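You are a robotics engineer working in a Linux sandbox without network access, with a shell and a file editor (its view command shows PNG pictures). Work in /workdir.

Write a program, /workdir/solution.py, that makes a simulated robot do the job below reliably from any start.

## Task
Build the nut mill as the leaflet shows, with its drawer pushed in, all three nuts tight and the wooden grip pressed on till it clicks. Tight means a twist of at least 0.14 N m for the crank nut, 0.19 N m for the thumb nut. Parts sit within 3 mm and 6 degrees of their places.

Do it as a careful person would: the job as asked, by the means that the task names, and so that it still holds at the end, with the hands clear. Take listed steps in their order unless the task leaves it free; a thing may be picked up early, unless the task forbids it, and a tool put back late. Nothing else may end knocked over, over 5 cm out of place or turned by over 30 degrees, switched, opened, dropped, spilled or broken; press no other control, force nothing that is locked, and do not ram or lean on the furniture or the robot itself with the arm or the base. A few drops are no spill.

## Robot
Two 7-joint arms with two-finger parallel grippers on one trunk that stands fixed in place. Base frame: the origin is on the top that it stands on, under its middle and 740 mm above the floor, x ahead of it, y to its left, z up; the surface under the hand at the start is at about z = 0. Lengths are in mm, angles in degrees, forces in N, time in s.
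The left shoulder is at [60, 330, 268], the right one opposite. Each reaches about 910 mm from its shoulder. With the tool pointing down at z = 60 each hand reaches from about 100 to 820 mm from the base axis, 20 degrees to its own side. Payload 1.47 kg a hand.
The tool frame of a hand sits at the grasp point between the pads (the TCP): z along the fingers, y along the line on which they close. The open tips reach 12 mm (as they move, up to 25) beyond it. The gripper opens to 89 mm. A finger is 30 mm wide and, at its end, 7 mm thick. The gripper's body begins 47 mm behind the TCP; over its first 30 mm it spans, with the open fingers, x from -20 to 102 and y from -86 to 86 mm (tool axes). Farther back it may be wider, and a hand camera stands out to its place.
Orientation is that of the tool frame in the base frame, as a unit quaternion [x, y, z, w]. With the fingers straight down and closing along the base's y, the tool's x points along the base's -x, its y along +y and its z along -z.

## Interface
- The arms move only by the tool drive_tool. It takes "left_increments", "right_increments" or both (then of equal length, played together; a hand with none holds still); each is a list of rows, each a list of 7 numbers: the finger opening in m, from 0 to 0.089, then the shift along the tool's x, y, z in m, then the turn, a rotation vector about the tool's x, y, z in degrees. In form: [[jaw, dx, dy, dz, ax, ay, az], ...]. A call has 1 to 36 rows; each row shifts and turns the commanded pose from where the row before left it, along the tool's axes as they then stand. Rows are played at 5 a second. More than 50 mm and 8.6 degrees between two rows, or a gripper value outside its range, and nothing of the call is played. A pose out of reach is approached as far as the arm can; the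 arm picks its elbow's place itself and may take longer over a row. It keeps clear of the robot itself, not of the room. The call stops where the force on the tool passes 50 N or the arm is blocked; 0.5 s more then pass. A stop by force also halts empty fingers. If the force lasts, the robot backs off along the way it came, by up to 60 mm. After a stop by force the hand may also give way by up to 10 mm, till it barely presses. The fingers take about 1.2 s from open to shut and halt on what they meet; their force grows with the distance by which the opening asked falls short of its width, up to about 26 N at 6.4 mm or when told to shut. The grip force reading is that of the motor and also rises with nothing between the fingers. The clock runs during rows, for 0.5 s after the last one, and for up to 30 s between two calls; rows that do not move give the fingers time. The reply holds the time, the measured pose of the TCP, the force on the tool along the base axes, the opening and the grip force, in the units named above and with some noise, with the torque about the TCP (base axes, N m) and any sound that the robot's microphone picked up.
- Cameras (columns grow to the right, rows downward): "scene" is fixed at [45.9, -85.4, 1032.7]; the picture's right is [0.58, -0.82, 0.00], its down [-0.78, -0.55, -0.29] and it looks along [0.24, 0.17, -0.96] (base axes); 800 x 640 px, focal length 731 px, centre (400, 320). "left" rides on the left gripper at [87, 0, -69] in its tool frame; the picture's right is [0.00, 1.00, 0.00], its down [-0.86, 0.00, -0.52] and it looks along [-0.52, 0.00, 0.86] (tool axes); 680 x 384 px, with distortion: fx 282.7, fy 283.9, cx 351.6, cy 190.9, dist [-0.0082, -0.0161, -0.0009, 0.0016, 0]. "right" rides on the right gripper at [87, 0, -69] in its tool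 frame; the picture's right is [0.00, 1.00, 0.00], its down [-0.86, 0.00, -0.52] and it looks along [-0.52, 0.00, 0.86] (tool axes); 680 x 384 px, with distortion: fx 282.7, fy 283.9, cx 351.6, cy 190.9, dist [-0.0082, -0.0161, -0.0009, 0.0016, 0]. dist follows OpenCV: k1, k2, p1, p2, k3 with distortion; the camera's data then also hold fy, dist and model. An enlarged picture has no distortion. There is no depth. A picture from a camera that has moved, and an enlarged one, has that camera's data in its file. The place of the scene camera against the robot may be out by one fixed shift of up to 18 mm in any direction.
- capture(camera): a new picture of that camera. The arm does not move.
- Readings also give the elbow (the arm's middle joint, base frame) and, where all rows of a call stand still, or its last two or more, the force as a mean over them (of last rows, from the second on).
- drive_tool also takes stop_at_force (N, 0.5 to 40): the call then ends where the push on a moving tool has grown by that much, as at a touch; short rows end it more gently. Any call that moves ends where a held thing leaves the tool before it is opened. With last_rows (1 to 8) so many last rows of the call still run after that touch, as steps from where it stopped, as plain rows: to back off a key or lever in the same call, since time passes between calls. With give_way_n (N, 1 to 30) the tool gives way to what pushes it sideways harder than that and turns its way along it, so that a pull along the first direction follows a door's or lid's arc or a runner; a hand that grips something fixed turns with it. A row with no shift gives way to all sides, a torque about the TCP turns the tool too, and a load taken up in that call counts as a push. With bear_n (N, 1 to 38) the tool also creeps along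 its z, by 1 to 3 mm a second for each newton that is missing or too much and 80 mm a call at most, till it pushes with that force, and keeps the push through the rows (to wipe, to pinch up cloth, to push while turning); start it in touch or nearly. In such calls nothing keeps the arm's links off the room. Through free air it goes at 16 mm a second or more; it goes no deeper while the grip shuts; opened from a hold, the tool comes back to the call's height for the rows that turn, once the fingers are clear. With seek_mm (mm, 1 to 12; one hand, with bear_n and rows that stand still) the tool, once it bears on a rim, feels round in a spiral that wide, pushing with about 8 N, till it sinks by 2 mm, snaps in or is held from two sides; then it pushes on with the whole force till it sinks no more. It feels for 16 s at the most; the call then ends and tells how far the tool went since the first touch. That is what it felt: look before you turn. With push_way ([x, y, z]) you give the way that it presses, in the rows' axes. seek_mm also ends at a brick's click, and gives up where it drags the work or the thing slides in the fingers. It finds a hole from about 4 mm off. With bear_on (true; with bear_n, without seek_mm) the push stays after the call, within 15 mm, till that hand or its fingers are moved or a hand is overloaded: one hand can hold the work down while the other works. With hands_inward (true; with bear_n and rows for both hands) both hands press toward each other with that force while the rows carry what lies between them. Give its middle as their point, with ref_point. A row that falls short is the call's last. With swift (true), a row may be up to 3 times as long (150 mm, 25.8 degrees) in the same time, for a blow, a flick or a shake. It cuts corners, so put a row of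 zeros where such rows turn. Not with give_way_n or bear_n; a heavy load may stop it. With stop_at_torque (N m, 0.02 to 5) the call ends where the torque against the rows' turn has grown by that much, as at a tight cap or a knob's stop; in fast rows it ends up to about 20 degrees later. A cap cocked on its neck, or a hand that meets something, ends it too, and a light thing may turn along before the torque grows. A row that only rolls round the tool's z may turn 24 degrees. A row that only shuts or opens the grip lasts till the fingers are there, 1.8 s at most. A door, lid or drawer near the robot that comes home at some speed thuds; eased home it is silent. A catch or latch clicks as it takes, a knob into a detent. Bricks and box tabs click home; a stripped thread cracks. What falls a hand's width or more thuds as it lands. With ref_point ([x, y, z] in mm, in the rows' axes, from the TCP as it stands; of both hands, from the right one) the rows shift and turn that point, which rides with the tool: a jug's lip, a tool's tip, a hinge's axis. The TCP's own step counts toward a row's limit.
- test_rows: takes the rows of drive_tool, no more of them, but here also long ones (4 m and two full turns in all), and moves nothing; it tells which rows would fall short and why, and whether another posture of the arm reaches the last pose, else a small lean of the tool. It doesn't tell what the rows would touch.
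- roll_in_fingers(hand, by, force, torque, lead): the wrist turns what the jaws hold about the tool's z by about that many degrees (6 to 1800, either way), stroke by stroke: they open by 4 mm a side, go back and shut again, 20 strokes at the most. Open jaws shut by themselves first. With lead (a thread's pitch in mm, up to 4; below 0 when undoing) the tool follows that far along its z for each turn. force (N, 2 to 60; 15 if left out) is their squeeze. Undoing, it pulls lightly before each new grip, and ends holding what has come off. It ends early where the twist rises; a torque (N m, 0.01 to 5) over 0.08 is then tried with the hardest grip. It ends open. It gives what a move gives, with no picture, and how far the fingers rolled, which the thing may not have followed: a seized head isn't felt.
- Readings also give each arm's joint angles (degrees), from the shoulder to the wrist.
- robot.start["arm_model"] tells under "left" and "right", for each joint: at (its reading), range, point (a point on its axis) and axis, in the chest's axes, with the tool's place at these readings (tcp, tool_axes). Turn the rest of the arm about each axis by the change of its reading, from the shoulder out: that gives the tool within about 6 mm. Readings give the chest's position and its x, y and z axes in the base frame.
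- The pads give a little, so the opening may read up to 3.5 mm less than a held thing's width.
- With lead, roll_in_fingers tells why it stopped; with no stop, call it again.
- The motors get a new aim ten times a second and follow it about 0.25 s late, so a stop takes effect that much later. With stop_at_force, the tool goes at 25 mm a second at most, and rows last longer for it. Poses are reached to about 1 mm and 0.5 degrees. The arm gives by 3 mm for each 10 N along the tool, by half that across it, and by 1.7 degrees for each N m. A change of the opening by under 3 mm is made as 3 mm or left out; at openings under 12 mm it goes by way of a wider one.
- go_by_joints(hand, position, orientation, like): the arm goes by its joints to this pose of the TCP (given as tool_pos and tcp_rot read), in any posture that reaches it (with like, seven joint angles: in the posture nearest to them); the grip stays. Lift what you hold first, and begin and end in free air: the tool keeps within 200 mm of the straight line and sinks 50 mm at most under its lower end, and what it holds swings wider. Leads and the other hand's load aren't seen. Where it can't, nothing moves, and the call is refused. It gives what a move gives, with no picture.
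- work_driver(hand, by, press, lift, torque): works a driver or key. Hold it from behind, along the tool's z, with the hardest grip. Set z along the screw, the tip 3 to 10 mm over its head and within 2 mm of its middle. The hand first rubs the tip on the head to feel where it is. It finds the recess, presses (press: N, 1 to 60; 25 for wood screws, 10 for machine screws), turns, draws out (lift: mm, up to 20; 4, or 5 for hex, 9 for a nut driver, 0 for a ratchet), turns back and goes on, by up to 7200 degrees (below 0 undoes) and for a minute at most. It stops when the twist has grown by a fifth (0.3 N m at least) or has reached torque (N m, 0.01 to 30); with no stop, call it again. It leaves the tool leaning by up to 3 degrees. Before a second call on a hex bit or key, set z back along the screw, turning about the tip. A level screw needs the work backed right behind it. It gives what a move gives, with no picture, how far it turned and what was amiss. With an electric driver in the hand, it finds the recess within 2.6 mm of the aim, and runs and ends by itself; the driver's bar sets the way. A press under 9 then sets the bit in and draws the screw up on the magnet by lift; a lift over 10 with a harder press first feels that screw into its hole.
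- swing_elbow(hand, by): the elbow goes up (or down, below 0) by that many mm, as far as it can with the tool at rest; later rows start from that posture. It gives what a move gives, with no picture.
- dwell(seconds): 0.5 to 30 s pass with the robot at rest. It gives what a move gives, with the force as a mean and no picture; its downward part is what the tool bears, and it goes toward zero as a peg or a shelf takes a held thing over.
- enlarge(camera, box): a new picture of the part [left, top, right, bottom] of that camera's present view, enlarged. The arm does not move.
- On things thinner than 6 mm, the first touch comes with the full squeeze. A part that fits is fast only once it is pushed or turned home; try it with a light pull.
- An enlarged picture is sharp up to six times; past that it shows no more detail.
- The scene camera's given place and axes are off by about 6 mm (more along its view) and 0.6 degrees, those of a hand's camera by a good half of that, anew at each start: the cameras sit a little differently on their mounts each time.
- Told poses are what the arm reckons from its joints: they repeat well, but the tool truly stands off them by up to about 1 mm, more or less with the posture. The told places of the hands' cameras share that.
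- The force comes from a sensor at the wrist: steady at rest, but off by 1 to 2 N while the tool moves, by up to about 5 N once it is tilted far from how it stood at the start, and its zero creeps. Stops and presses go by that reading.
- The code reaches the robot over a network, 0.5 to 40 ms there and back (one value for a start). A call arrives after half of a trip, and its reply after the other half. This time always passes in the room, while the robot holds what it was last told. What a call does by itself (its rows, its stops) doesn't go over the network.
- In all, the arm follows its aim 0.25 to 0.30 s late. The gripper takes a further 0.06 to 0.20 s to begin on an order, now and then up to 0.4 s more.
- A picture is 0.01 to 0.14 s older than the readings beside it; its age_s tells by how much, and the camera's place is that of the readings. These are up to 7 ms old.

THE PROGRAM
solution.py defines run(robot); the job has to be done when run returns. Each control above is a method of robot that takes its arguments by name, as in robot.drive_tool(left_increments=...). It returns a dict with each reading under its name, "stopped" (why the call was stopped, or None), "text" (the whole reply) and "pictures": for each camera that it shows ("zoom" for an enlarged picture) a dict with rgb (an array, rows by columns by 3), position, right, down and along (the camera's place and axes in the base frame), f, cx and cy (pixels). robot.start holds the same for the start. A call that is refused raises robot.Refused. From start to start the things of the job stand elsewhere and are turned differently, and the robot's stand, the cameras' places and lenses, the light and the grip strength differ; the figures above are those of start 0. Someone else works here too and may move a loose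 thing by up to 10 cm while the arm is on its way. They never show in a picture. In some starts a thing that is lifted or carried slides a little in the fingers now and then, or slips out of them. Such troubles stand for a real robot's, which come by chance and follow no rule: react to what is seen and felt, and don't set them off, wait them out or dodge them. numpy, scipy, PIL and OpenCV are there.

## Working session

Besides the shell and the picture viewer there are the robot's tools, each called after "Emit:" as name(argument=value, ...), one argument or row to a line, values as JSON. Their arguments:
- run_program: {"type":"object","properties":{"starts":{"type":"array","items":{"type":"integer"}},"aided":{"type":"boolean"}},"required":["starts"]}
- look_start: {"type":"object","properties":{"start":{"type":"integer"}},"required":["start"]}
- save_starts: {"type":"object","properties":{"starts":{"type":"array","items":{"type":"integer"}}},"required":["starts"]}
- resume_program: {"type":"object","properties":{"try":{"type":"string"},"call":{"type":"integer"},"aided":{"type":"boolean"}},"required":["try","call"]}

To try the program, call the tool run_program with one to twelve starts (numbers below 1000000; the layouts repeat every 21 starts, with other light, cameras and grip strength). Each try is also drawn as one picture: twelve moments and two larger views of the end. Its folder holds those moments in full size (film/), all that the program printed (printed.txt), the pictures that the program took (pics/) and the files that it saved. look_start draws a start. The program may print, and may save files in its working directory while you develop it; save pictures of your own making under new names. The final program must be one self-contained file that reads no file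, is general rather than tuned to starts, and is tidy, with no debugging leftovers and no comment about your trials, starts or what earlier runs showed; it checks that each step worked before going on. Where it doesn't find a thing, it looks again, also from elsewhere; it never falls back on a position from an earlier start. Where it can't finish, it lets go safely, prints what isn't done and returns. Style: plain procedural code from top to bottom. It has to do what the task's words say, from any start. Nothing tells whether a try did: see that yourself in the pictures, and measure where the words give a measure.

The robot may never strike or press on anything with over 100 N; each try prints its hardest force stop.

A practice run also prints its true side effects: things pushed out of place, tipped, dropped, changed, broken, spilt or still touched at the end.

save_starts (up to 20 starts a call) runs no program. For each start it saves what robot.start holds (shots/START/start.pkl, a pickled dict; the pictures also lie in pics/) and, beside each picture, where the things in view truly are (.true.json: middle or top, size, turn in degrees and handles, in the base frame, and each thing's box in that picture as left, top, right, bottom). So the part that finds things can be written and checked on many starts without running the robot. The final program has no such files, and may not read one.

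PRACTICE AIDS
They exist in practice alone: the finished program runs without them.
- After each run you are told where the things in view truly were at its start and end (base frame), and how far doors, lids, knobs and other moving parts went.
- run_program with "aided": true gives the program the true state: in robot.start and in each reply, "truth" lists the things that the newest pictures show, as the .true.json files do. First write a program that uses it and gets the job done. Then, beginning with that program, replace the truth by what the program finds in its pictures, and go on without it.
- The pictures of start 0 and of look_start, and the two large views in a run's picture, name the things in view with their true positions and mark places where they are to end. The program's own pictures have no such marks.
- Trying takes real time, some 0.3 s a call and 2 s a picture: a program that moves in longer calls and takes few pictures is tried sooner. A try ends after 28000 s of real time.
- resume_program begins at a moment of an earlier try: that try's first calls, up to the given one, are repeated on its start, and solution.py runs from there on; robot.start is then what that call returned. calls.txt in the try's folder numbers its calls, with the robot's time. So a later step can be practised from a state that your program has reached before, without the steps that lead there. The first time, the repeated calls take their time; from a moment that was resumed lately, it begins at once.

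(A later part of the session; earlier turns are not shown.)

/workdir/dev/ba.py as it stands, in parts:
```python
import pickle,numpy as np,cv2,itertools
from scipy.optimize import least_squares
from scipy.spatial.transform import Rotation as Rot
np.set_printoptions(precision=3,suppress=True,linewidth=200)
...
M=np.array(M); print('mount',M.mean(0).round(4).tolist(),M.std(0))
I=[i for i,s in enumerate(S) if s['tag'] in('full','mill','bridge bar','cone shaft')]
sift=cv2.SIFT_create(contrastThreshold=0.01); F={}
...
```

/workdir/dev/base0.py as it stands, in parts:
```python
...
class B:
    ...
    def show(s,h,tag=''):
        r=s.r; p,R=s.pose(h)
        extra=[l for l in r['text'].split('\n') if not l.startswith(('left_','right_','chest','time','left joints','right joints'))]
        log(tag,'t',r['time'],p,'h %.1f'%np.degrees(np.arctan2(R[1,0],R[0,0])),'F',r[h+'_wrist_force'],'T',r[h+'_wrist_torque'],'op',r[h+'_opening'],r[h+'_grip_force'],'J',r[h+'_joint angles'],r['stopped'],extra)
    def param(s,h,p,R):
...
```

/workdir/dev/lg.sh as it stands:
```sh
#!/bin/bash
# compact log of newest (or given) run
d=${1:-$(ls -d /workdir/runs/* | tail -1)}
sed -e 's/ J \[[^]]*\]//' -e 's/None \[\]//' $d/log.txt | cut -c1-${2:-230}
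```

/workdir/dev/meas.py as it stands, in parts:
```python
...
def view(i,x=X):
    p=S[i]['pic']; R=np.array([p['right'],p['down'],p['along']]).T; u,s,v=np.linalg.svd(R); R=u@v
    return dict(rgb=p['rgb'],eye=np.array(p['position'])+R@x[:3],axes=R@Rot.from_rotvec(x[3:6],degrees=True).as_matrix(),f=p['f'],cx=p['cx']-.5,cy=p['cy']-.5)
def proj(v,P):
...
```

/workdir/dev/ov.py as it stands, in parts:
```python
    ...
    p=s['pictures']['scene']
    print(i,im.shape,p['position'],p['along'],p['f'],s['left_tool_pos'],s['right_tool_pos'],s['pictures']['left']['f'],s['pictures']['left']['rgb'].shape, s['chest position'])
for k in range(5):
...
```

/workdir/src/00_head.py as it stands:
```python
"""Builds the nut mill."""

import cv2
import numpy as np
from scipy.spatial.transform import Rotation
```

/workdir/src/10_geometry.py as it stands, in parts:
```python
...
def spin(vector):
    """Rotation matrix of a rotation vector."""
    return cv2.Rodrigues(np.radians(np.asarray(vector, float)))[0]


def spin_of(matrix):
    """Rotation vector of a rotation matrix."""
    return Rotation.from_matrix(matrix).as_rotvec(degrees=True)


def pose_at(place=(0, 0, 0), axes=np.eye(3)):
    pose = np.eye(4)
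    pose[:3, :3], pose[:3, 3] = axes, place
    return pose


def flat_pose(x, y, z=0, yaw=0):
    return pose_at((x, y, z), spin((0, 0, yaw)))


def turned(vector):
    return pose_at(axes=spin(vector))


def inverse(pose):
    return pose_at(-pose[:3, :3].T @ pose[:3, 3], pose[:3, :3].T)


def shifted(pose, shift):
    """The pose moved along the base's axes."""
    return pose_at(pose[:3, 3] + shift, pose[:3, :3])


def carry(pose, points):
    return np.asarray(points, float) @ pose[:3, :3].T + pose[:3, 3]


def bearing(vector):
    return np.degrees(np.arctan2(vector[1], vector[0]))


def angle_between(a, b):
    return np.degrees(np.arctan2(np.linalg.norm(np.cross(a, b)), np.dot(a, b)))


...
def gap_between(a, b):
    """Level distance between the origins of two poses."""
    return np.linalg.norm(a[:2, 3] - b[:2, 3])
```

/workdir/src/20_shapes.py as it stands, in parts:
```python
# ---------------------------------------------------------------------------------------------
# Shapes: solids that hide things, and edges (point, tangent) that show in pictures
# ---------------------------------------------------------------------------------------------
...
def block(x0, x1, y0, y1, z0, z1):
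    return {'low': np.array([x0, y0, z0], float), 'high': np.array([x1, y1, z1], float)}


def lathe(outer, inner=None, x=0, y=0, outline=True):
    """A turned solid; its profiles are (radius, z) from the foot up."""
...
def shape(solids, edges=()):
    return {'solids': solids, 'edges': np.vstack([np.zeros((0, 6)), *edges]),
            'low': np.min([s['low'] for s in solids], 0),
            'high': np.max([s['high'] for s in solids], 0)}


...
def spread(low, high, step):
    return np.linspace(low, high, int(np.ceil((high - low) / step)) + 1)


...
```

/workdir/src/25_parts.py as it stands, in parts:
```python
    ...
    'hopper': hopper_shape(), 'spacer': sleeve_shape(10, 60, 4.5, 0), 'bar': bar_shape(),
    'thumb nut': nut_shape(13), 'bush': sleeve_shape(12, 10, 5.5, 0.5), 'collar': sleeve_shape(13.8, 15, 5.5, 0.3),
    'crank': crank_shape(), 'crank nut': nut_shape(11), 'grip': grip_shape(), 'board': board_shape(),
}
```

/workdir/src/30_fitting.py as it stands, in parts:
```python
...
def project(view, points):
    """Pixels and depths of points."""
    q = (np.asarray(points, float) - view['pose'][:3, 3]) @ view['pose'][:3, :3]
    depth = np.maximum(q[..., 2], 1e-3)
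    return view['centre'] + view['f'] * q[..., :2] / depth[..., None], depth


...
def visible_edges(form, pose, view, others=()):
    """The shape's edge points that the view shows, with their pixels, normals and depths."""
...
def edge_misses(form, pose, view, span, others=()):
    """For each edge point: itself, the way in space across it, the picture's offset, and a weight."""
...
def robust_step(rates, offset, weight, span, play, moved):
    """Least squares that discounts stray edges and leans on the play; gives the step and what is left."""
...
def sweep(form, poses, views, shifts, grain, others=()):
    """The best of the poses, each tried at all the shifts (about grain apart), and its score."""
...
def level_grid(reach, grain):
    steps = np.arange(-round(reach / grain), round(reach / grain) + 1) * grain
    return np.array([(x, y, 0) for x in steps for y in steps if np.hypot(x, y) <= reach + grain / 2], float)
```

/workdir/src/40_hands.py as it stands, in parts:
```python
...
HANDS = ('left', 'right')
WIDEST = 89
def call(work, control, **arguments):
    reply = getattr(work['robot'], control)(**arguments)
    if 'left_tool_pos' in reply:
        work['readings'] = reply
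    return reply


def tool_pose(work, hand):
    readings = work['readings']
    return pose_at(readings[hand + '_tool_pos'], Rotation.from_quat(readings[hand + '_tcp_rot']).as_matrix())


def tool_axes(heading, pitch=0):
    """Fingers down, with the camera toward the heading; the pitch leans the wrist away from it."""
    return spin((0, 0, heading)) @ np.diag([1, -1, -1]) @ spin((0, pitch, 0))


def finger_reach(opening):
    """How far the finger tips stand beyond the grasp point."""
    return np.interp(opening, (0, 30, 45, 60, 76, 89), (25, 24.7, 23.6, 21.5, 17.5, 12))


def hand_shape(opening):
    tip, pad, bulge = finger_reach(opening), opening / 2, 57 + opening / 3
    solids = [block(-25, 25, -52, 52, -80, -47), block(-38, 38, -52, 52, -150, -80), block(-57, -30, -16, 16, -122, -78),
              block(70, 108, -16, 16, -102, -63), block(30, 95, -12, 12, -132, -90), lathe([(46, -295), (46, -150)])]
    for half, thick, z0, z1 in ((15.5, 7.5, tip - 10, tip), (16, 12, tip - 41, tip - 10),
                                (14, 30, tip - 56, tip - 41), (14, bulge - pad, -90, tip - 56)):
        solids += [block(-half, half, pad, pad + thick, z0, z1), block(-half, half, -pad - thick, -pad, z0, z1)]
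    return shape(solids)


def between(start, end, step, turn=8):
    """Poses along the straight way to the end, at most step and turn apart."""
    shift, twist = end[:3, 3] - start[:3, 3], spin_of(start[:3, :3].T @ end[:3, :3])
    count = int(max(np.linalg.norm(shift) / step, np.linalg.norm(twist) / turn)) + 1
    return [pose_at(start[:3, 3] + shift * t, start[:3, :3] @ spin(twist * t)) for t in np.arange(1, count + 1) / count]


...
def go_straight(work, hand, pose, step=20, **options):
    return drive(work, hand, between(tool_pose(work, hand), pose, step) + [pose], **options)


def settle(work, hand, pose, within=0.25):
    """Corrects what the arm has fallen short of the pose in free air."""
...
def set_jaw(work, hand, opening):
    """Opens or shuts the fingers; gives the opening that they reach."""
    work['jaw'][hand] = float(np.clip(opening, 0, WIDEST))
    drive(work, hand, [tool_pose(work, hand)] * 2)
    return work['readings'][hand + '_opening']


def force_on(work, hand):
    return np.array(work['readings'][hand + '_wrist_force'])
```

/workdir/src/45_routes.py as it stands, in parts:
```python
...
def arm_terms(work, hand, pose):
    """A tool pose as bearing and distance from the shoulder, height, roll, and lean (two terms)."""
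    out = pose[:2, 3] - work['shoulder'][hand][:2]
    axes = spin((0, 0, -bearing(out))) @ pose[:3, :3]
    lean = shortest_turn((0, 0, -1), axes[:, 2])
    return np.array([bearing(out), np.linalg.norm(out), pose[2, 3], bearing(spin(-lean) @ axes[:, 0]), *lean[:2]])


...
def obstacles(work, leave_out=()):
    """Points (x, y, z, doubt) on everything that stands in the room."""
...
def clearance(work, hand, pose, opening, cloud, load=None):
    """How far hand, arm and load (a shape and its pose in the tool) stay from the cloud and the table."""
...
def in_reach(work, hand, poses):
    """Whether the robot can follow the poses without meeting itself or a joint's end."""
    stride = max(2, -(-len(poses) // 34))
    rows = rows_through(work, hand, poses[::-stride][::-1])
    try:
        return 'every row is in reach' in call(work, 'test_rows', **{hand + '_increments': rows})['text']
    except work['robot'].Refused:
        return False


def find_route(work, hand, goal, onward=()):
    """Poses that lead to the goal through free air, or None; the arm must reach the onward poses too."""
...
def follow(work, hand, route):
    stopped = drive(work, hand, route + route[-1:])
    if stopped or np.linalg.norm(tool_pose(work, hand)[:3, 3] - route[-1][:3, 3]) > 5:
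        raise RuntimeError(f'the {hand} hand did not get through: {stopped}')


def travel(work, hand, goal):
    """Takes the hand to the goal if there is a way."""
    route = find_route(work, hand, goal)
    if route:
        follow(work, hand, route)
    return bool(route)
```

```bash
cd /workdir && python3 - <<'EOF'
p='src/40_hands.py'; s=open(p).read()
a=s.index('def hand_shape'); b=s.index('def between')
s=s[:a]+'''def finger_blocks(opening):
    tip, pad, bulge = finger_reach(opening), opening / 2, 57 + opening / 3
    solids = []
    for half, thick, z0, z1 in ((15.5, 7.5, tip - 10, tip), (16, 12, tip - 41, tip - 10),
                                (14, 30, tip - 56, tip - 41), (14, bulge - pad, -90, tip - 56)):
        solids += [block(-half, half, pad, pad + thick, z0, z1), block(-half, half, -pad - thick, -pad, z0, z1)]
    return solids


def hand_shape(opening):
    body = [block(-25, 25, -52, 52, -80, -47), block(-38, 38, -52, 52, -150, -80), block(-57, -30, -16, 16, -122, -78)]
    camera = [block(70, 108, -16, 16, -102, -63), block(30, 95, -12, 12, -132, -90)]
    return shape(finger_blocks(opening) + body + camera + [lathe([(46, -295), (46, -150)])])


'''+s[b:]
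open(p,'w').write(s)
p='src/00_head.py'; s=open(p).read()
s=s.replace('from scipy.spatial','from scipy.optimize import least_squares\nfrom scipy.spatial')
open(p,'w').write(s)
EOF
cat > src/50_looking.py <<'EOF'
# ---------------------------------------------------------------------------------------------
# Looking with the hands' cameras
# ---------------------------------------------------------------------------------------------

LEVEL_PLAY = np.array([1, 1, 0, 0, 0, 1.0])


def camera_axes(picture):
    return Rotation.from_matrix(np.array([picture[key] for key in ('right', 'down', 'along')]).T).as_matrix()


def camera_of(work, hand, pose):
    """The hand's camera with the tool at that pose, as a view."""
    picture = work['robot'].start['pictures'][hand]
    return {'pose': pose @ work['mount'][hand] @ work['lens'][hand], 'f': picture['f'], 'rgb': picture['rgb'],
            'centre': np.array([picture['cx'], picture['cy']])}


def look(work, hand, points=None):
    """A picture from the hand's camera, enlarged to the points if there are any."""
    pose = tool_pose(work, hand)
    camera = camera_of(work, hand, pose)
    size = np.array(camera['rgb'].shape[1::-1])
    middle, share = size / 2, 1
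    if points is not None:
        pixels = project(camera, points)[0].clip(0, size)
        middle = (pixels.min(0) + pixels.max(0)) / 2
        share = np.clip(((np.ptp(pixels, axis=0) + 12) / size).max(), 1 / 6, 1)
    corner = np.clip(middle - share * size / 2, 0, size * (1 - share))
    box = [int(value) for value in (*corner, *corner + share * size)]
    picture = call(work, 'enlarge', camera=hand, box=box)['pictures']['zoom']
    stand = pose_at(pose[:3, 3], camera_axes(picture))
    fingers = shape(finger_blocks(work['readings'][hand + '_opening']))
    return {'rgb': picture['rgb'], 'f': picture['f'], 'centre': np.array([picture['cx'], picture['cy']]) - 0.5,
            'hand': hand, 'stand': stand, 'pose': stand @ work['lens'][hand], 'tool': pose, 'slopes': {},
            'light': work['light'][hand], 'screens': [(fingers, pose)]}


def corners(form, pose, margin=0):
    low, high = form['low'] - margin, form['high'] + margin
    return carry(pose, [(x, y, z) for x in (low[0], high[0]) for y in (low[1], high[1]) for z in (low[2], high[2])])


def pose_of(work, name):
    thing = work['things'][name]
    return tool_pose(work, thing['hand']) @ thing['in hand'] if thing.get('hand') else thing['pose']


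def neighbours(work, name):
    """The shapes and poses of the things that may hide some of this one."""
    return [(SHAPES[thing['kind']], pose_of(work, other)) for other, thing in work['things'].items()
            if other != name and gap_between(pose_of(work, other), pose_of(work, name)) < 170]


def find_near(form, pose, views, reach, swing=0, others=(), play=LEVEL_PLAY):
    """Fits a shape that is at most reach and swing (about the vertical) from the pose."""
    poses = [pose_at(pose[:3, 3], spin((0, 0, yaw)) @ pose[:3, :3]) for yaw in spread(-swing, swing, 2.5)]
    grain = max(0.5, reach / 10)
    pose = sweep(form, poses, views, level_grid(reach, grain), grain, others)[0]
    return fit(form, pose, views, play * 2, (2 * grain, 1, 0.6, 0.4, 0.3), others)


def calibrate(work, hand, name, views):
    """Finds how the camera sits on the hand, from views of one thing from several sides."""
    thing, marks = work['things'][name], []
    form, others = SHAPES[thing['kind']], neighbours(work, name)
    for view in views:
        pose = find_near(form, thing['pose'], [view], 12, 2.5, others, np.array([2, 2, 2, 0.3, 0.3, 2]))[0]
        points, ways, offset, weight = edge_misses(form, pose, view, 0.4, others)
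        sights = points + ways * offset[:, None] - view['pose'][:3, 3]
        planes = ways - sights * ((ways * sights).sum(1) / (sights * sights).sum(1))[:, None]
        marks.append((view['stand'], carry(inverse(pose), points), planes @ view['pose'][:3, :3], weight))

    def guess(x):
        return (work['lens'][hand] @ pose_at(x[:3], spin(x[3:6])),
                pose_at(thing['pose'][:3, 3] + (x[6], x[7], 0), spin((0, 0, x[8])) @ thing['pose'][:3, :3]))

    def misses(x):
        lens, pose = guess(x)
        found = [(carry(inverse(stand @ lens) @ pose, points) * planes).sum(1) * weight
                 for stand, points, planes, weight in marks]
        return np.concatenate([*found, x * (0.05, 0.05, 0.05, 0.5, 0.5, 0.5, 0, 0, 0)])

    x = least_squares(misses, np.zeros(9), loss='soft_l1', f_scale=0.3).x
    work['lens'][hand], thing['pose'] = guess(least_squares(misses, x, loss='cauchy', f_scale=0.2).x)
    for view in views:
        view['pose'] = view['stand'] @ work['lens'][hand]
    return fit(form, thing['pose'], views, 0.2 * LEVEL_PLAY, (0.4,), others)[1]


def fly_round(work, hand, name):
    """Views of a thing from above, with the camera on different sides and at two heights."""
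    thing, views = work['things'][name], []
    box = corners(SHAPES[thing['kind']], thing['pose'], 8)
    above = np.append(box[:, :2].mean(0), box[:, 2].max())
    out = bearing(above - work['shoulder'][hand])
    rolls = np.array([-140, -70, 0, 70, 140]) * (-1 if arm_terms(work, hand, tool_pose(work, hand))[3] > 0 else 1)
    for roll, height in zip(rolls, (50, 110, 50, 110, 50)):
        for higher in (0, 60, 120):
            pose = pose_at(above + (0, 0, height + higher), tool_axes(out + roll))
            if clearance(work, hand, pose, work['jaw'][hand], obstacles(work)) > 10 and travel(work, hand, pose):
                views.append(look(work, hand, box))
                break
    return views


def begin(robot):
    """All that the program knows, as it stands at the start."""
    start = robot.start
    work = {'robot': robot, 'readings': start, 'things': {}, 'room': np.zeros((0, 4)),
            'jaw': {}, 'shoulder': {}, 'mount': {}, 'lens': {}, 'light': {}}
    for hand in HANDS:
        tool, picture = tool_pose(work, hand), start['pictures'][hand]
        axes = camera_axes(picture)
        work['jaw'][hand] = min(WIDEST, start[hand + '_opening'])
        work['shoulder'][hand] = np.add(start['chest position'], start['arm_model'][hand]['point'][0])
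        work['mount'][hand] = pose_at(axes=tool[:3, :3].T @ axes)
        work['lens'][hand] = pose_at(axes.T @ (picture['position'] - tool[:3, 3]))
        work['light'][hand] = np.float32(130)
    return work
EOF
cat > dev/rig.py <<'EOF'
"""Dev rig: loads src/*.py into one namespace, logs calls, keeps views, checkpoints."""
import glob, os, pickle, time, sys, traceback
for _f in sorted(glob.glob('/workdir/src/[0-9]*.py')): exec(compile(open(_f).read(), _f, 'exec'))
np.set_printoptions(precision=2, suppress=True, linewidth=200)
LOG = None
def log(*a):
    global LOG
    if LOG is None: LOG = open('log.txt', 'a', buffering=1)
    print(*a, file=LOG)
_call, _look = call, look
def call(work, control, **k):
    r = _call(work, control, **k); work['calls'] = work.get('calls', 0) + 1
    if control == 'test_rows' and 'every row' not in r['text']: log('   test_rows:', r['text'][:260].replace('\n', ' '))
    for l in r['text'].split('\n'):
        if control not in ('test_rows', 'enlarge', 'capture') and not l.startswith(('left_', 'right_', 'chest', 'time', 'stops so far')) and l.strip(): log('   #%d %s:' % (work['calls'], control), l[:330])
    return r
def look(work, hand, points=None):
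    v = _look(work, hand, points); v['id'] = work['calls']
    os.makedirs('views', exist_ok=True)
    pickle.dump(dict(view=v, things=work['things'], lens=work['lens']), open('views/%04d.pkl' % work['calls'], 'wb'))
    return v
def show(work, hand, tag=''):
    r = work['readings']; p = tool_pose(work, hand)
    log('#%d' % work.get('calls', 0), tag, 't%.0f' % r['time'], p[:3, 3], 'h%.1f' % bearing(p[:3, 0]), 'F', r[hand + '_wrist_force'], 'T', r[hand + '_wrist_torque'], 'op', r[hand + '_opening'], r[hand + '_grip_force'])
def P(p): return '%s y%.1f t%.1f' % (p[:3, 3], bearing(p[:3, 0]), angle_between(p[:3, 2], (0, 0, 1)))
def checkpoint(work, tag):
    os.makedirs('state', exist_ok=True)
    pickle.dump(({k: v for k, v in work.items() if k not in ('robot', 'readings')}, work.get('pictures0') or work['robot'].start['pictures']), open('state/%s.pkl' % tag, 'wb'))
    log('CHECKPOINT', tag, 'call', work.get('calls', 0))
def restore(robot, run, tag):
    work, pics = pickle.load(open('/workdir/runs/%s/state/%s.pkl' % (run, tag), 'rb'))
    robot.start['pictures'] = pics
    return dict(work, robot=robot, readings=robot.start)
def draw(v, items, s=1.5, gain=1.5, others=()):
    im = cv2.resize(np.clip(v['rgb'][:, :, ::-1] * gain, 0, 255).astype('u1'), None, fx=s, fy=s, interpolation=cv2.INTER_CUBIC)
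    for i, (form, pose) in enumerate(items):
        for p in visible_edges(form, pose, v, [*others, *items[:i], *items[i + 1:]])[1]:
            cv2.circle(im, tuple(np.round(((p + .5) * s - .5) * 16).astype(int)), 16, [(0, 0, 255), (0, 255, 0), (255, 0, 255)][i % 3], -1, cv2.LINE_AA, 4)
    return im
KINDS = {'mill body': 'body', 'meal drawer': 'drawer', 'burr ring': 'ring', 'cone shaft': 'shaft', 'brass hopper': 'hopper', 'bridge bar': 'bar', 'nylon bush': 'bush', 'knurled collar': 'collar', 'crank arm': 'crank', 'long spacer': 'spacer', 'wooden grip': 'grip', 'crank nut': 'crank nut', 'thumb nut': 'thumb nut', 'parts board': 'board'}
EOF
cat > dev/aid10.py <<'EOF'
def aid10(work):
    n={}
    for o in work['robot'].start['truth']:
        k=KINDS.get(o['name'])
        if not k: continue
        n[k]=n.get(k,0)+1; name=k+(' %d'%n[k] if k in('spacer','thumb nut') else '')
        p=flat_pose(*o['centre'][:2],max(0,o['foot_top_z'][0]),o['yaw'])
        if k=='crank': p=p@flat_pose(-37.5,0)
        work['things'][name]=dict(kind=k,pose=p,doubt=1.5)
    Y,Z=np.meshgrid(np.arange(-600,700,12),np.arange(0,800,12)); X,Z2=np.meshgrid(np.arange(-300,740,12),np.arange(0,800,12))
    U,W=np.meshgrid(np.arange(-210,211,6),np.arange(0,271,6))
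    work['room']=np.vstack([np.c_[735+0*Y.ravel(),Y.ravel(),Z.ravel(),5+0*Y.ravel()],np.c_[X.ravel(),695+0*X.ravel(),Z2.ravel(),5+0*X.ravel()],
       np.c_[645-91.5+W.ravel()*91.5/270,264+U.ravel(),W.ravel(),5+0*U.ravel()]]).astype(float)
EOF
cat > solution.py <<'EOF'
exec(open('/workdir/dev/rig.py').read()); exec(open('/workdir/dev/aid10.py').read())
def run(robot):
    work=begin(robot); aid10(work); L='left'
    t=time.time()
    log(travel(work,'right',pose_at((300,-380,330),tool_axes(-120))),time.time()-t)
    vs=fly_round(work,L,'body'); log(len(vs),time.time()-t)
    for i in range(2):
        log(calibrate(work,L,'body',vs),P(work['things']['body']['pose']),(work['mount'][L]@work['lens'][L])[:3,3],spin_of(work['lens'][L][:3,:3]),time.time()-t)
    for v in vs:
        p,m=fit(SHAPES['body'],work['things']['body']['pose'],[v],LEVEL_PLAY); log(P(p),m)
    work['things']['body']['doubt']=0
    log(work['readings']['left_joint angles'])
    checkpoint(work,'cal')
EOF
```

```text
(no output)
```

Emit:
run_program(
  starts=[10],
  aided=true,
)

```text
start 10: the program ran to its end; ended at 25 s after 18 calls; force stops 0; side effects: none; picture: runs/012_start10/film.png
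truly, at the start (base frame, mm): mill body middle [451.0, 245.0, 73.0], turned -82.0 degrees; meal drawer middle [136.0, 474.0, 19.0], turned 9.0 degrees; burr ring middle [453.0, 432.0, 12.0], turned 79.0 degrees; cone shaft middle [428.0, 26.0, 73.0], turned -102.0 degrees; brass hopper middle [326.0, 568.0, 26.0], turned 12.0 degrees; bridge bar middle [384.0, 36.0, 23.0], turned -102.0 degrees; nylon bush middle [166.0, 93.0, 5.0], turned 10.0 degrees; knurled collar middle [261.0, 258.0, 8.0], turned 97.0 degrees; crank arm middle [216.0, 25.0, 16.0], turned 142.0 degrees; long spacer middle [345.0, 222.0, 30.0], turned 20.0 degrees; long spacer middle [314.0, 343.0, 30.0], turned -157.0 degrees; wooden grip middle [224.0, 115.0, 12.0], turned 100.0 degrees; crank nut middle [270.0, 165.0, 9.0], turned 154.0 degrees; thumb nut middle [145.0, 174.0, 9.0], turned 145.0 degrees; thumb nut middle [238.0, 358.0, 9.0], turned 164.0 degrees; parts board middle [387.0, 35.0, 9.0], turned -102.0 degrees
truly, at the end (base frame, mm): mill body middle [451.0, 245.0, 73.0], turned -82.0 degrees; meal drawer middle [136.0, 474.0, 19.0], turned 9.0 degrees; burr ring middle [453.0, 432.0, 12.0], turned 79.0 degrees; cone shaft middle [428.0, 26.0, 73.0], turned -102.0 degrees; brass hopper middle [326.0, 568.0, 26.0], turned 12.0 degrees; bridge bar middle [384.0, 36.0, 23.0], turned -102.0 degrees; nylon bush middle [166.0, 93.0, 5.0], turned 10.0 degrees; knurled collar middle [261.0, 258.0, 8.0], turned 97.0 degrees; crank arm middle [216.0, 25.0, 16.0], turned 142.0 degrees; long spacer middle [345.0, 222.0, 30.0], turned 20.0 degrees; long spacer middle [314.0, 343.0, 30.0], turned -157.0 degrees; wooden grip middle [224.0, 115.0, 12.0], turned 100.0 degrees; crank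 nut middle [270.0, 165.0, 9.0], turned 154.0 degrees; thumb nut middle [145.0, 174.0, 9.0], turned 145.0 degrees; thumb nut middle [238.0, 358.0, 9.0], turned 164.0 degrees; leaflet middle [645.0, 264.0, 135.0], turned -89.0 degrees
```

```bash
cd /workdir && dev/lg.sh; tail -2 $(ls -d runs/* | tail -1)/calls.txt
```

```text
   #2 drive_tool: right joints allow a turn about the tool's z of: [180.0, -350.0]
   #3 drive_tool: right joints allow a turn about the tool's z of: [170.0, -360.0]
True 4.710015058517456
   #5 drive_tool: left joints allow a turn about the tool's z of: [320.0, -40.0]
   #8 drive_tool: left joints allow a turn about the tool's z of: [250.0, -110.0]
   #11 drive_tool: left joints allow a turn about the tool's z of: [180.0, -180.0]
   #14 drive_tool: left joints allow a turn about the tool's z of: [110.0, -250.0]
   #17 drive_tool: left joints allow a turn about the tool's z of: [40.0, -320.0]
5 15.754382848739624
0.41049784015040247 [450.89 245.56   0.  ] y-84.5 t0.0 [ 85.71   1.73 -65.42] [-0.04 -1.11  1.86] 16.734781980514526
0.4113688969049932 [450.89 245.56   0.  ] y-84.7 t0.0 [ 85.68   1.98 -65.42] [-0.04 -1.2   2.03] 17.48498272895813
[450.92 245.43  -0.  ] y-84.8 t0.0 0.34552792175487046
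[450.91 245.53  -0.  ] y-84.7 t0.0 0.37681278903223187
[451.08 245.63  -0.  ] y-84.7 t0.0 0.3914380306690707
[450.88 245.64   0.  ] y-85.0 t0.0 0.30384728340822625
[450.8  245.65   0.  ] y-84.7 t0.0 0.37644549536261473
[19.8, -11.6, -7.1, 133.2, -1.9, 58.5, -138.4]
CHECKPOINT cal call 18
17 24.9 s drive_tool
18 24.9 s enlarge
```

```bash
cd /workdir && python3 - <<'EOF'
p='src/50_looking.py'; s=open(p).read()
a=s.index("        marks.append((view['stand']"); b=s.index("    for view in views:\n        view['pose'] = view['stand']")
s=s[:a]+'''        marks.append((view['stand'], carry(inverse(pose), points), planes @ view['pose'][:3, :3]))
        weights.append(weight)

    def guess(x):
        return (work['lens'][hand] @ pose_at(x[:3], spin(x[3:6])),
                pose_at(thing['pose'][:3, 3] + (x[6], x[7], 0), spin((0, 0, x[8])) @ thing['pose'][:3, :3]))

    def misses(x):
        lens, pose = guess(x)
        return np.concatenate([(carry(inverse(stand @ lens) @ pose, points) * planes).sum(1)
                               for stand, points, planes in marks])

    x, play = np.zeros(9), np.array([3, 3, 3, 0.15, 0.15, 0.15, 20, 20, 10])
    for span in (12, 4, 1.5, 0.8):
        rates = np.array([misses(x) - misses(x + 0.01 * way) for way in np.eye(9)]).T / 0.01
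        x += robust_step(rates, misses(x), np.concatenate(weights), span, play, x)[0]
    work['lens'][hand], thing['pose'] = guess(x)
'''+s[b:]
s=s.replace("thing, marks = work['things'][name], []\n    form, others","thing, marks, weights = work['things'][name], [], []\n    form, others")
s=s.replace('''    for roll, height in zip(rolls, (50, 110, 50, 110, 50)):
        for higher in (0, 60, 120):
            pose = pose_at(above + (0, 0, height + higher), tool_axes(out + roll))
''','''    for roll, place in zip(rolls, ((-40, 0, 50), (0, 40, 110), (-60, -30, 50), (0, -40, 110), (20, 0, 50))):
        for higher in (0, 60, 120):
            pose = pose_at(above + spin((0, 0, out + roll)) @ place + (0, 0, higher), tool_axes(out + roll))
''')
open(p,'w').write(s)
p='src/00_head.py'; s=open(p).read()
s=s.replace('from scipy.optimize import least_squares\n','')
open(p,'w').write(s)
p='dev/rig.py'; s=open(p).read()
s=s.replace("'stops so far')","'stops so far', 'left joints', 'right joints')")
open(p,'w').write(s)
EOF
```

```text
(no output)
```

Emit:
run_program(
  starts=[10],
  aided=true,
)

```text
start 10: the program ran to its end; ended at 25 s after 18 calls; force stops 0; side effects: none; picture: runs/013_start10/film.png
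truly, at the start (base frame, mm): mill body middle [451.0, 245.0, 73.0], turned -82.0 degrees; meal drawer middle [136.0, 474.0, 19.0], turned 9.0 degrees; burr ring middle [453.0, 432.0, 12.0], turned 79.0 degrees; cone shaft middle [428.0, 26.0, 73.0], turned -102.0 degrees; brass hopper middle [326.0, 568.0, 26.0], turned 12.0 degrees; bridge bar middle [384.0, 36.0, 23.0], turned -102.0 degrees; nylon bush middle [166.0, 93.0, 5.0], turned 10.0 degrees; knurled collar middle [261.0, 258.0, 8.0], turned 97.0 degrees; crank arm middle [216.0, 25.0, 16.0], turned 142.0 degrees; long spacer middle [345.0, 222.0, 30.0], turned 20.0 degrees; long spacer middle [314.0, 343.0, 30.0], turned -157.0 degrees; wooden grip middle [224.0, 115.0, 12.0], turned 100.0 degrees; crank nut middle [270.0, 165.0, 9.0], turned 154.0 degrees; thumb nut middle [145.0, 174.0, 9.0], turned 145.0 degrees; thumb nut middle [238.0, 358.0, 9.0], turned 164.0 degrees; parts board middle [387.0, 35.0, 9.0], turned -102.0 degrees
truly, at the end (base frame, mm): mill body middle [451.0, 245.0, 73.0], turned -82.0 degrees; meal drawer middle [136.0, 474.0, 19.0], turned 9.0 degrees; burr ring middle [453.0, 432.0, 12.0], turned 79.0 degrees; cone shaft middle [428.0, 26.0, 73.0], turned -102.0 degrees; brass hopper middle [326.0, 568.0, 26.0], turned 12.0 degrees; bridge bar middle [384.0, 36.0, 23.0], turned -102.0 degrees; nylon bush middle [166.0, 93.0, 5.0], turned 10.0 degrees; knurled collar middle [261.0, 258.0, 8.0], turned 97.0 degrees; crank arm middle [216.0, 25.0, 16.0], turned 142.0 degrees; long spacer middle [345.0, 222.0, 30.0], turned 20.0 degrees; long spacer middle [314.0, 343.0, 30.0], turned -157.0 degrees; wooden grip middle [224.0, 115.0, 12.0], turned 100.0 degrees; crank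 nut middle [270.0, 165.0, 9.0], turned 154.0 degrees; thumb nut middle [145.0, 174.0, 9.0], turned 145.0 degrees; thumb nut middle [238.0, 358.0, 9.0], turned 164.0 degrees; leaflet middle [645.0, 264.0, 135.0], turned -89.0 degrees
```

```bash
cd /workdir && dev/lg.sh; tail -1 $(ls -d runs/* | tail -1)/calls.txt
```

```text
True 5.097227334976196
5 16.442872285842896
0.4107513044783531 [450.85 245.57   0.  ] y-82.4 t0.0 [ 85.71  -1.34 -65.74] [-0.01 -0.03  0.  ] 17.312466859817505
0.413163586225635 [450.83 245.57   0.  ] y-82.4 t0.0 [ 85.68  -1.34 -65.47] [-0.02 -0.03  0.01] 17.88073229789734
[450.9  245.55  -0.  ] y-82.6 t0.0 0.35688575128648564
[451.   245.49   0.  ] y-82.4 t0.0 0.28831571015061447
[450.85 245.66  -0.  ] y-82.5 t0.0 0.4110417766009797
[450.78 245.52   0.  ] y-82.4 t0.0 0.3729511200691743
[450.75 245.59  -0.  ] y-82.4 t0.0 0.3645610889938047
[32.2, -15.1, -17.1, 136.1, -5.0, 58.6, -134.0]
CHECKPOINT cal call 18
18 25.1 s enlarge
```

```bash
cd /workdir && cat > src/60_handling.py <<'EOF'
# ---------------------------------------------------------------------------------------------
# Taking and setting down
# ---------------------------------------------------------------------------------------------

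# Where a part is held: the spot, the height of the finger tips there, its width between the
# pads, and the headings of the tool in the part's axes.
ANY_WAY = tuple(range(0, 360, 15))
HOLDS = {
    'drawer': ((0, -17), 14, 54, (90, 270)),
    'ring': ((0, 0), 10.5, 48, ANY_WAY),
    'shaft': ((0, 0), 72, 10, ANY_WAY),
    'hopper': ((0, 0), 37, 84.5, ANY_WAY),
    'spacer': ((0, 0), 38, 20, ANY_WAY),
    'bar': ((0, 0), 1.5, 24, (0, 180)),
    'thumb nut': ((0, 0), 4, 26, ANY_WAY),
    'bush': ((0, 0), 2, 24, ANY_WAY),
    'collar': ((0, 0), 3, 28, ANY_WAY),
    'crank': ((28, 0), 2, 20, (0, 180)),
    'crank nut': ((0, 0), 4, 22, ANY_WAY),
    'grip': ((0, 0), 17, 26, ANY_WAY),
}
GAPE = 10
UP = np.array([0, 0, 1.0])


def holding_pose(spot, width, heading, pitch):
    """The tool's pose with its lowest finger corner level with the spot and its pads above it."""
    axes, tip = tool_axes(heading, pitch), finger_reach(width)
    pad = axes @ (-8 * np.clip(pitch / 30, -1, 1), 0, tip - 6)
    corner = axes @ (-15.5 * np.sign(pitch), 0, tip)
    return pose_at(np.subtract(spot, (pad[0], pad[1], corner[2])), axes)


def hold_on(kind, heading, pitch):
    """The tool's pose in the axes of the part that it holds."""
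    spot, tips, width, _ = HOLDS[kind]
    return holding_pose((*spot, tips), width, heading, pitch)


def awkwardness(work, hand, pose, opening, cloud, rise):
    """How ill a pose suits the hand, coming straight down to it; infinite if it won't do."""
    terms = arm_terms(work, hand, pose)
    if abs(terms[3]) > 158:
        return np.inf
    room = ROOMY
    for height in spread(0, rise, 15):
        room = min(room, clearance(work, hand, shifted(pose, height * UP), opening, cloud))
        if room < 1:
            return np.inf
    return 12 / room + (terms[3] / 120) ** 4 + np.linalg.norm(terms[4:]) / 12


def ranked(options, cost):
    costs = [cost(option) for option in options]
    return [options[i] for i in np.argsort(costs, kind='stable') if np.isfinite(costs[i])]


def descend(work, hand, pose, force):
    """Goes straight to the pose, or till it feels that force; gives how far short it ends."""
    start = tool_pose(work, hand)
    way = pose[:3, 3] - start[:3, 3]
    go_straight(work, hand, pose, 4.5, stop_at_force=force)
    return (pose[:3, 3] - tool_pose(work, hand)[:3, 3]) @ way / np.linalg.norm(way)


def rise(work, hand, height):
    go_straight(work, hand, shifted(tool_pose(work, hand), height * UP), 12)


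def measure(work, hand, name, reach=6, swing=0):
    """Looks at a standing thing from where the hand is and corrects its pose; gives the match."""
    thing = work['things'][name]
    form = SHAPES[thing['kind']]
    view = look(work, hand, corners(form, thing['pose'], reach))
    pose, match = find_near(form, thing['pose'], [view], reach, swing, neighbours(work, name))
    log('   measure', name, P(pose), 'moved', (pose - thing['pose'])[:3, 3], 'match %.2f' % match)
    if match > 0.25:
        thing.update(pose=pose, doubt=0)
    return match


def measure_held(work, hand, name, play=(1, 1, 0, 0, 0, 1)):
    thing = work['things'][name]
    form, pose = SHAPES[thing['kind']], pose_of(work, name)
    view = look(work, hand, corners(form, pose, 4))
    found, match = fit(form, pose, [view], np.array(play, float))
    free, match2 = fit(form, found, [view], np.array([2, 2, 2, 3, 3, 2.]))
    tool = view['tool']
    log('   held', name, 'd', tool[:3, :3].T @ (found - pose)[:3, 3], '%.2f' % match, 'free', tool[:3, :3].T @ (free - pose)[:3, 3], tool[:3, :3].T @ spin_of(free[:3, :3] @ pose[:3, :3].T), '%.2f' % match2)
    thing['in hand'] = inverse(tool) @ found
    return match


def take(work, hand, name, pitches=(0,), suits=lambda hold: True):
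    thing = work['things'][name]
    kind, form = thing['kind'], SHAPES[thing['kind']]
    _, tips, width, headings = HOLDS[kind]
    opening, above = min(width + GAPE, WIDEST), form['high'][2] - tips + 30
    cloud = obstacles(work, [name])
    holds = [hold_on(kind, heading, pitch) for pitch in pitches for heading in headings]
    for hold in ranked(holds, lambda hold: awkwardness(work, hand, thing['pose'] @ hold, opening, cloud, above)):
        route = suits(hold) and find_route(work, hand, shifted(thing['pose'] @ hold, above * UP), [thing['pose'] @ hold])
        if route:
            break
    else:
        return False
    work['jaw'][hand] = opening
    follow(work, hand, route)
    standing = thing['pose']
    measure(work, hand, name, 6, 0 if headings is ANY_WAY else 5)
    if headings is ANY_WAY:
        thing['pose'][:3, :3] = standing[:3, :3]
    goal = thing['pose'] @ hold
    settle(work, hand, shifted(goal, (above - 22) * UP), 0.5)
    log('   short', descend(work, hand, goal, 3))
    settle(work, hand, goal, 0.4)
    set_jaw(work, hand, 0); show(work, hand, 'gripped ' + name)
    thing.update({'hand': hand, 'in hand': inverse(hold)})
    measure_held(work, hand, name)
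    rise(work, hand, 35); show(work, hand, 'lifted')
    measure_held(work, hand, name)
    return True


def let_go(work, hand, name):
    thing = work['things'][name]
    thing.update(pose=pose_of(work, name), hand=None)
    set_jaw(work, hand, HOLDS[thing['kind']][2] + 8)


def hover_over(work, hand, name, seats, above):
    """Carries the held part to above the best of the seats; gives that seat."""
    thing = work['things'][name]
    hold, cloud, opening = inverse(thing['in hand']), obstacles(work), min(HOLDS[thing['kind']][2] + 8, WIDEST)
    for seat in ranked(seats, lambda seat: awkwardness(work, hand, seat @ hold, opening, cloud, above))[:8]:
        route = find_route(work, hand, shifted(seat @ hold, above * UP), [seat @ hold])
        if route:
            follow(work, hand, route)
            return seat
    raise RuntimeError(f'no way to carry the {name}')


def all_round(pose):
    return [pose @ turned((0, 0, yaw)) for yaw in ANY_WAY]
EOF
cat > dev/exp.py <<'EOF'
def put(work,hand,name,base,local,free,sym=ANY_WAY,force=8,extra=2):
    T=work['things']; t0=time.time()
    seats=[T[base]['pose']@local@turned((0,0,a)) for a in sym]
    seat=hover_over(work,hand,name,seats,free+14); rel=inverse(T[base]['pose'])@seat
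    measure_held(work,hand,name); measure(work,hand,base,3)
    goal=T[base]['pose']@rel@inverse(T[name]['in hand'])
    settle(work,hand,shifted(goal,(free+3)*UP)); show(work,hand,'over'); look(work,hand,corners(SHAPES[T[name]['kind']],pose_of(work,name),15))
    short=descend(work,hand,shifted(goal,-extra*UP),force)-extra
    show(work,hand,'down short %.1f'%short); log('   lateral',(tool_pose(work,hand)-goal)[:2,3],'time',time.time()-t0)
    look(work,hand,corners(SHAPES[T[name]['kind']],pose_of(work,name),15))
    return short,T[base]['pose']@rel
def release(work,hand,name,seat,up):
    let_go(work,hand,name); work['things'][name]['pose']=seat; show(work,hand,'open'); rise(work,hand,up)
    v=look(work,hand,corners(SHAPES[work['things'][name]['kind']],seat,10))
    p,m=fit(SHAPES[work['things'][name]['kind']],seat,[v],np.array([1,1,1,0,0,1.]),others=neighbours(work,name)); log('   after',name,P(inverse(work['things']['body']['pose'])@p),'%.2f'%m)
EOF
cat > solution.py <<'EOF'
exec(open('/workdir/dev/rig.py').read()); exec(open('/workdir/dev/exp.py').read())
def run(robot):
    work=restore(robot,'013_start10','cal'); L='left'; T=work['things']
    take(work,L,'spacer 1')
    seat=hover_over(work,L,'spacer 1',all_round(flat_pose(360,440)),30)
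    measure_held(work,L,'spacer 1')
    log(descend(work,L,shifted(seat@inverse(T['spacer 1']['in hand']),-2*UP),3)); show(work,L)
    let_go(work,L,'spacer 1'); T['spacer 1']['pose'][2,3]=0; rise(work,L,40)
    checkpoint(work,'cleared')
    B=T['body']['pose']
    take(work,L,'drawer',suits=lambda hold:hold[1,0]>0)
    seat=hover_over(work,L,'drawer',[B@flat_pose(0,-120,11.5)],60)
    measure_held(work,L,'drawer'); measure(work,L,'body',3); B=T['body']['pose']; H=inverse(T['drawer']['in hand'])
    go_straight(work,L,B@flat_pose(0,-120,11.5)@H); settle(work,L,B@flat_pose(0,-114,11.5)@H); show(work,L); look(work,L)
    log(descend(work,L,B@flat_pose(0,-60,11.5)@H,4)); show(work,L); look(work,L)
    log(descend(work,L,B@flat_pose(0,-60,7)@H,2)); show(work,L); log(P(inverse(B)@pose_of(work,'drawer')))
    let_go(work,L,'drawer'); rise(work,L,50); look(work,L)
    work['jaw'][L]=4
    a=B@holding_pose((0,-140,21),4,90,0)
    go_straight(work,L,shifted(a,45*UP)); go_straight(work,L,a)
    log(descend(work,L,B@holding_pose((0,-80,21),4,90,0),6)); show(work,L); log(P(inverse(B)@tool_pose(work,L))); look(work,L)
    go_straight(work,L,B@holding_pose((0,-110,21),4,90,0)); rise(work,L,60)
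    T['drawer']['pose']=B@flat_pose(0,-20.5,9); measure(work,L,'body',3); measure(work,L,'drawer'); log(P(inverse(T['body']['pose'])@T['drawer']['pose']))
    checkpoint(work,'drawer')
    take(work,L,'ring')
    short,seat=put(work,L,'ring','body',flat_pose(0,0,63.9),6)
    release(work,L,'ring',seat,70)
    checkpoint(work,'ring')
    take(work,L,'shaft')
    checkpoint(work,'shaft held')
EOF
```

```text
(no output)
```

Emit:
resume_program(
  try="013_start10",
  call=18,
  aided=true,
)

```text
start 10: the program crashed; ended at 56 s after 24 calls; force stops 0; side effects: none; picture: runs/014_start10/film.png
truly, at the start (base frame, mm): mill body middle [451.0, 245.0, 73.0], turned -82.0 degrees; meal drawer middle [136.0, 474.0, 19.0], turned 9.0 degrees; burr ring middle [453.0, 432.0, 12.0], turned 79.0 degrees; cone shaft middle [428.0, 26.0, 73.0], turned -102.0 degrees; brass hopper middle [326.0, 568.0, 26.0], turned 12.0 degrees; bridge bar middle [384.0, 36.0, 23.0], turned -102.0 degrees; nylon bush middle [166.0, 93.0, 5.0], turned 10.0 degrees; knurled collar middle [261.0, 258.0, 8.0], turned 97.0 degrees; crank arm middle [216.0, 25.0, 16.0], turned 142.0 degrees; long spacer middle [345.0, 222.0, 30.0], turned 20.0 degrees; long spacer middle [314.0, 343.0, 30.0], turned -157.0 degrees; wooden grip middle [224.0, 115.0, 12.0], turned 100.0 degrees; crank nut middle [270.0, 165.0, 9.0], turned 154.0 degrees; thumb nut middle [145.0, 174.0, 9.0], turned 145.0 degrees; thumb nut middle [238.0, 358.0, 9.0], turned 164.0 degrees; parts board middle [387.0, 35.0, 9.0], turned -102.0 degrees
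truly, at the end (base frame, mm): mill body middle [451.0, 245.0, 73.0], turned -82.0 degrees; meal drawer middle [136.0, 474.0, 19.0], turned 9.0 degrees; burr ring middle [453.0, 432.0, 12.0], turned 79.0 degrees; cone shaft middle [428.0, 26.0, 73.0], turned -102.0 degrees; brass hopper middle [326.0, 568.0, 26.0], turned 12.0 degrees; bridge bar middle [384.0, 36.0, 23.0], turned -102.0 degrees; nylon bush middle [166.0, 93.0, 5.0], turned 10.0 degrees; knurled collar middle [261.0, 258.0, 8.0], turned 97.0 degrees; crank arm middle [216.0, 25.0, 16.0], turned 142.0 degrees; long spacer middle [361.0, 441.0, 30.0], turned 15.0 degrees; long spacer middle [314.0, 343.0, 30.0], turned -157.0 degrees; wooden grip middle [224.0, 115.0, 12.0], turned 100.0 degrees; crank nut middle [270.0, 165.0, 9.0], turned 154.0 degrees; thumb nut middle [145.0, 174.0, 9.0], turned 145.0 degrees; thumb nut middle [238.0, 358.0, 9.0], turned 164.0 degrees; kulfi mould middle [321.0, -330.0, 43.0], turned 90.0 degrees
Traceback (most recent call last):
  File "solution.py", line 12, in run
    seat=hover_over(work,L,'drawer',[B@flat_pose(0,-120,11.5)],60)
  File "/workdir/src/60_handling.py", line 134, in hover_over
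    hold, cloud, opening = inverse(thing['in hand']), obstacles(work), min(HOLDS[thing['kind']][2] + 8, WIDEST)
                                   ~~~~~^^^^^^^^^^^
KeyError: 'in hand'
```

```bash
cd /workdir && dev/lg.sh; tail -1 $(ls -d runs/* | tail -1)/calls.txt
```

```text
   measure spacer 1 [344.81 221.92  -0.  ] y20.0 t0.0 moved [-0.19 -0.08 -0.  ] match 0.67
   short -0.09839983755199626
#33 gripped spacer 1 t45 [345.  222.7  62.6] h19.9 F [-0.3, 0.0, 0.4] T [0.0, -0.04, 0.01] op 18.9 28.0
   held spacer 1 d [-0.35  0.28 -0.  ] 0.53 free [-0.96  0.58  0.77] [-0.49  0.2  -0.  ] 0.73
#35 lifted t47 [344.3 222.2  98.2] h19.9 F [0.1, -0.1, -0.1] T [0.02, 0.01, 0.0] op 18.9 28.0
   held spacer 1 d [-0.27  0.25 -0.  ] 0.55 free [-0.72  0.31  0.77] [-0.48  0.06 -0.  ] 0.78
   held spacer 1 d [0.41 0.04 0.  ] 0.43 free [-0.11  0.09  0.93] [-0.47 -0.17 -0.  ] 0.65
   #40 drive_tool: stopped in row 9 (left hand): the force on the tool changed by as much as was asked; the commanded pose now lies on the row's line, as far along as the tool got
2.831033647630335
#40  t53 [361.2 441.4  63.6] h15.2 F [-0.3, -0.1, 1.0] T [0.01, -0.02, 0.01] op 18.9 27.8
CHECKPOINT cleared call 42
42 56.2 s drive_tool
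```

```bash
cd /workdir && python3 - <<'EOF'
p='src/60_handling.py'; s=open(p).read()
s=s.replace("thing['in hand'] = inverse(tool) @ found","thing['in hand'] = inverse(tool) @ free")
s=s.replace("np.array([2, 2, 2, 3, 3, 2.])","np.array([2, 2, 1, 1, 1, 2.])")
open(p,'w').write(s)
s=open('solution.py').read()
a=s.index("    take(work,L,'spacer 1')"); b=s.index("    B=T['body']")
s=s[:a]+s[b:]
s=s.replace("'013_start10','cal'","'014_start10','cleared'").replace("take(work,L,'drawer',suits=lambda hold:hold[1,0]>0)","assert take(work,L,'drawer',(0,15,30,-15),suits=lambda hold:np.isfinite(awkwardness(work,L,B@flat_pose(0,-70,11.5)@hold,62,obstacles(work,['drawer']),40)))")
s=s.replace("    a=B@holding_pose((0,-140,21),4,90,0)\n    go_straight(work,L,shifted(a,45*UP));","    T['drawer']['pose']=B@flat_pose(0,-60,9); a=B@holding_pose((0,-140,21),4,90,0)\n    assert travel(work,L,shifted(a,45*UP));")
open('solution.py','w').write(s)
EOF
```

```text
(no output)
```

Emit:
resume_program(
  try="014_start10",
  call=42,
)

```text
start 10: the program ran to its end; ended at 155 s after 89 calls; force stops 1, the hardest at 56 N; side effects: mill shaft is still touched; picture: runs/015_start10/film.png
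truly, at the start (base frame, mm): mill body middle [451.0, 245.0, 73.0], turned -82.0 degrees; meal drawer middle [136.0, 474.0, 19.0], turned 9.0 degrees; burr ring middle [453.0, 432.0, 12.0], turned 79.0 degrees; cone shaft middle [428.0, 26.0, 73.0], turned -102.0 degrees; brass hopper middle [326.0, 568.0, 26.0], turned 12.0 degrees; bridge bar middle [384.0, 36.0, 23.0], turned -102.0 degrees; nylon bush middle [166.0, 93.0, 5.0], turned 10.0 degrees; knurled collar middle [261.0, 258.0, 8.0], turned 97.0 degrees; crank arm middle [216.0, 25.0, 16.0], turned 142.0 degrees; long spacer middle [345.0, 222.0, 30.0], turned 20.0 degrees; long spacer middle [314.0, 343.0, 30.0], turned -157.0 degrees; wooden grip middle [224.0, 115.0, 12.0], turned 100.0 degrees; crank nut middle [270.0, 165.0, 9.0], turned 154.0 degrees; thumb nut middle [145.0, 174.0, 9.0], turned 145.0 degrees; thumb nut middle [238.0, 358.0, 9.0], turned 164.0 degrees; parts board middle [387.0, 35.0, 9.0], turned -102.0 degrees
truly, at the end (base frame, mm): mill body middle [451.0, 245.0, 73.0], turned -82.0 degrees; meal drawer middle [369.0, 233.0, 25.0], turned -82.0 degrees; burr ring middle [451.0, 245.0, 76.0], turned 7.0 degrees; cone shaft middle [428.0, 27.0, 108.0], turned -102.0 degrees; brass hopper middle [326.0, 568.0, 26.0], turned 12.0 degrees; bridge bar middle [384.0, 36.0, 23.0], turned -102.0 degrees; nylon bush middle [166.0, 93.0, 5.0], turned 10.0 degrees; knurled collar middle [261.0, 258.0, 8.0], turned 97.0 degrees; crank arm middle [216.0, 25.0, 16.0], turned 142.0 degrees; long spacer middle [361.0, 441.0, 30.0], turned 15.0 degrees; long spacer middle [314.0, 343.0, 30.0], turned -157.0 degrees; wooden grip middle [224.0, 115.0, 12.0], turned 100.0 degrees; crank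 nut middle [270.0, 165.0, 9.0], turned 154.0 degrees; thumb nut middle [145.0, 174.0, 9.0], turned 145.0 degrees; thumb nut middle [238.0, 358.0, 9.0], turned 164.0 degrees; parts board middle [387.0, 35.0, 9.0], turned -102.0 degrees
```

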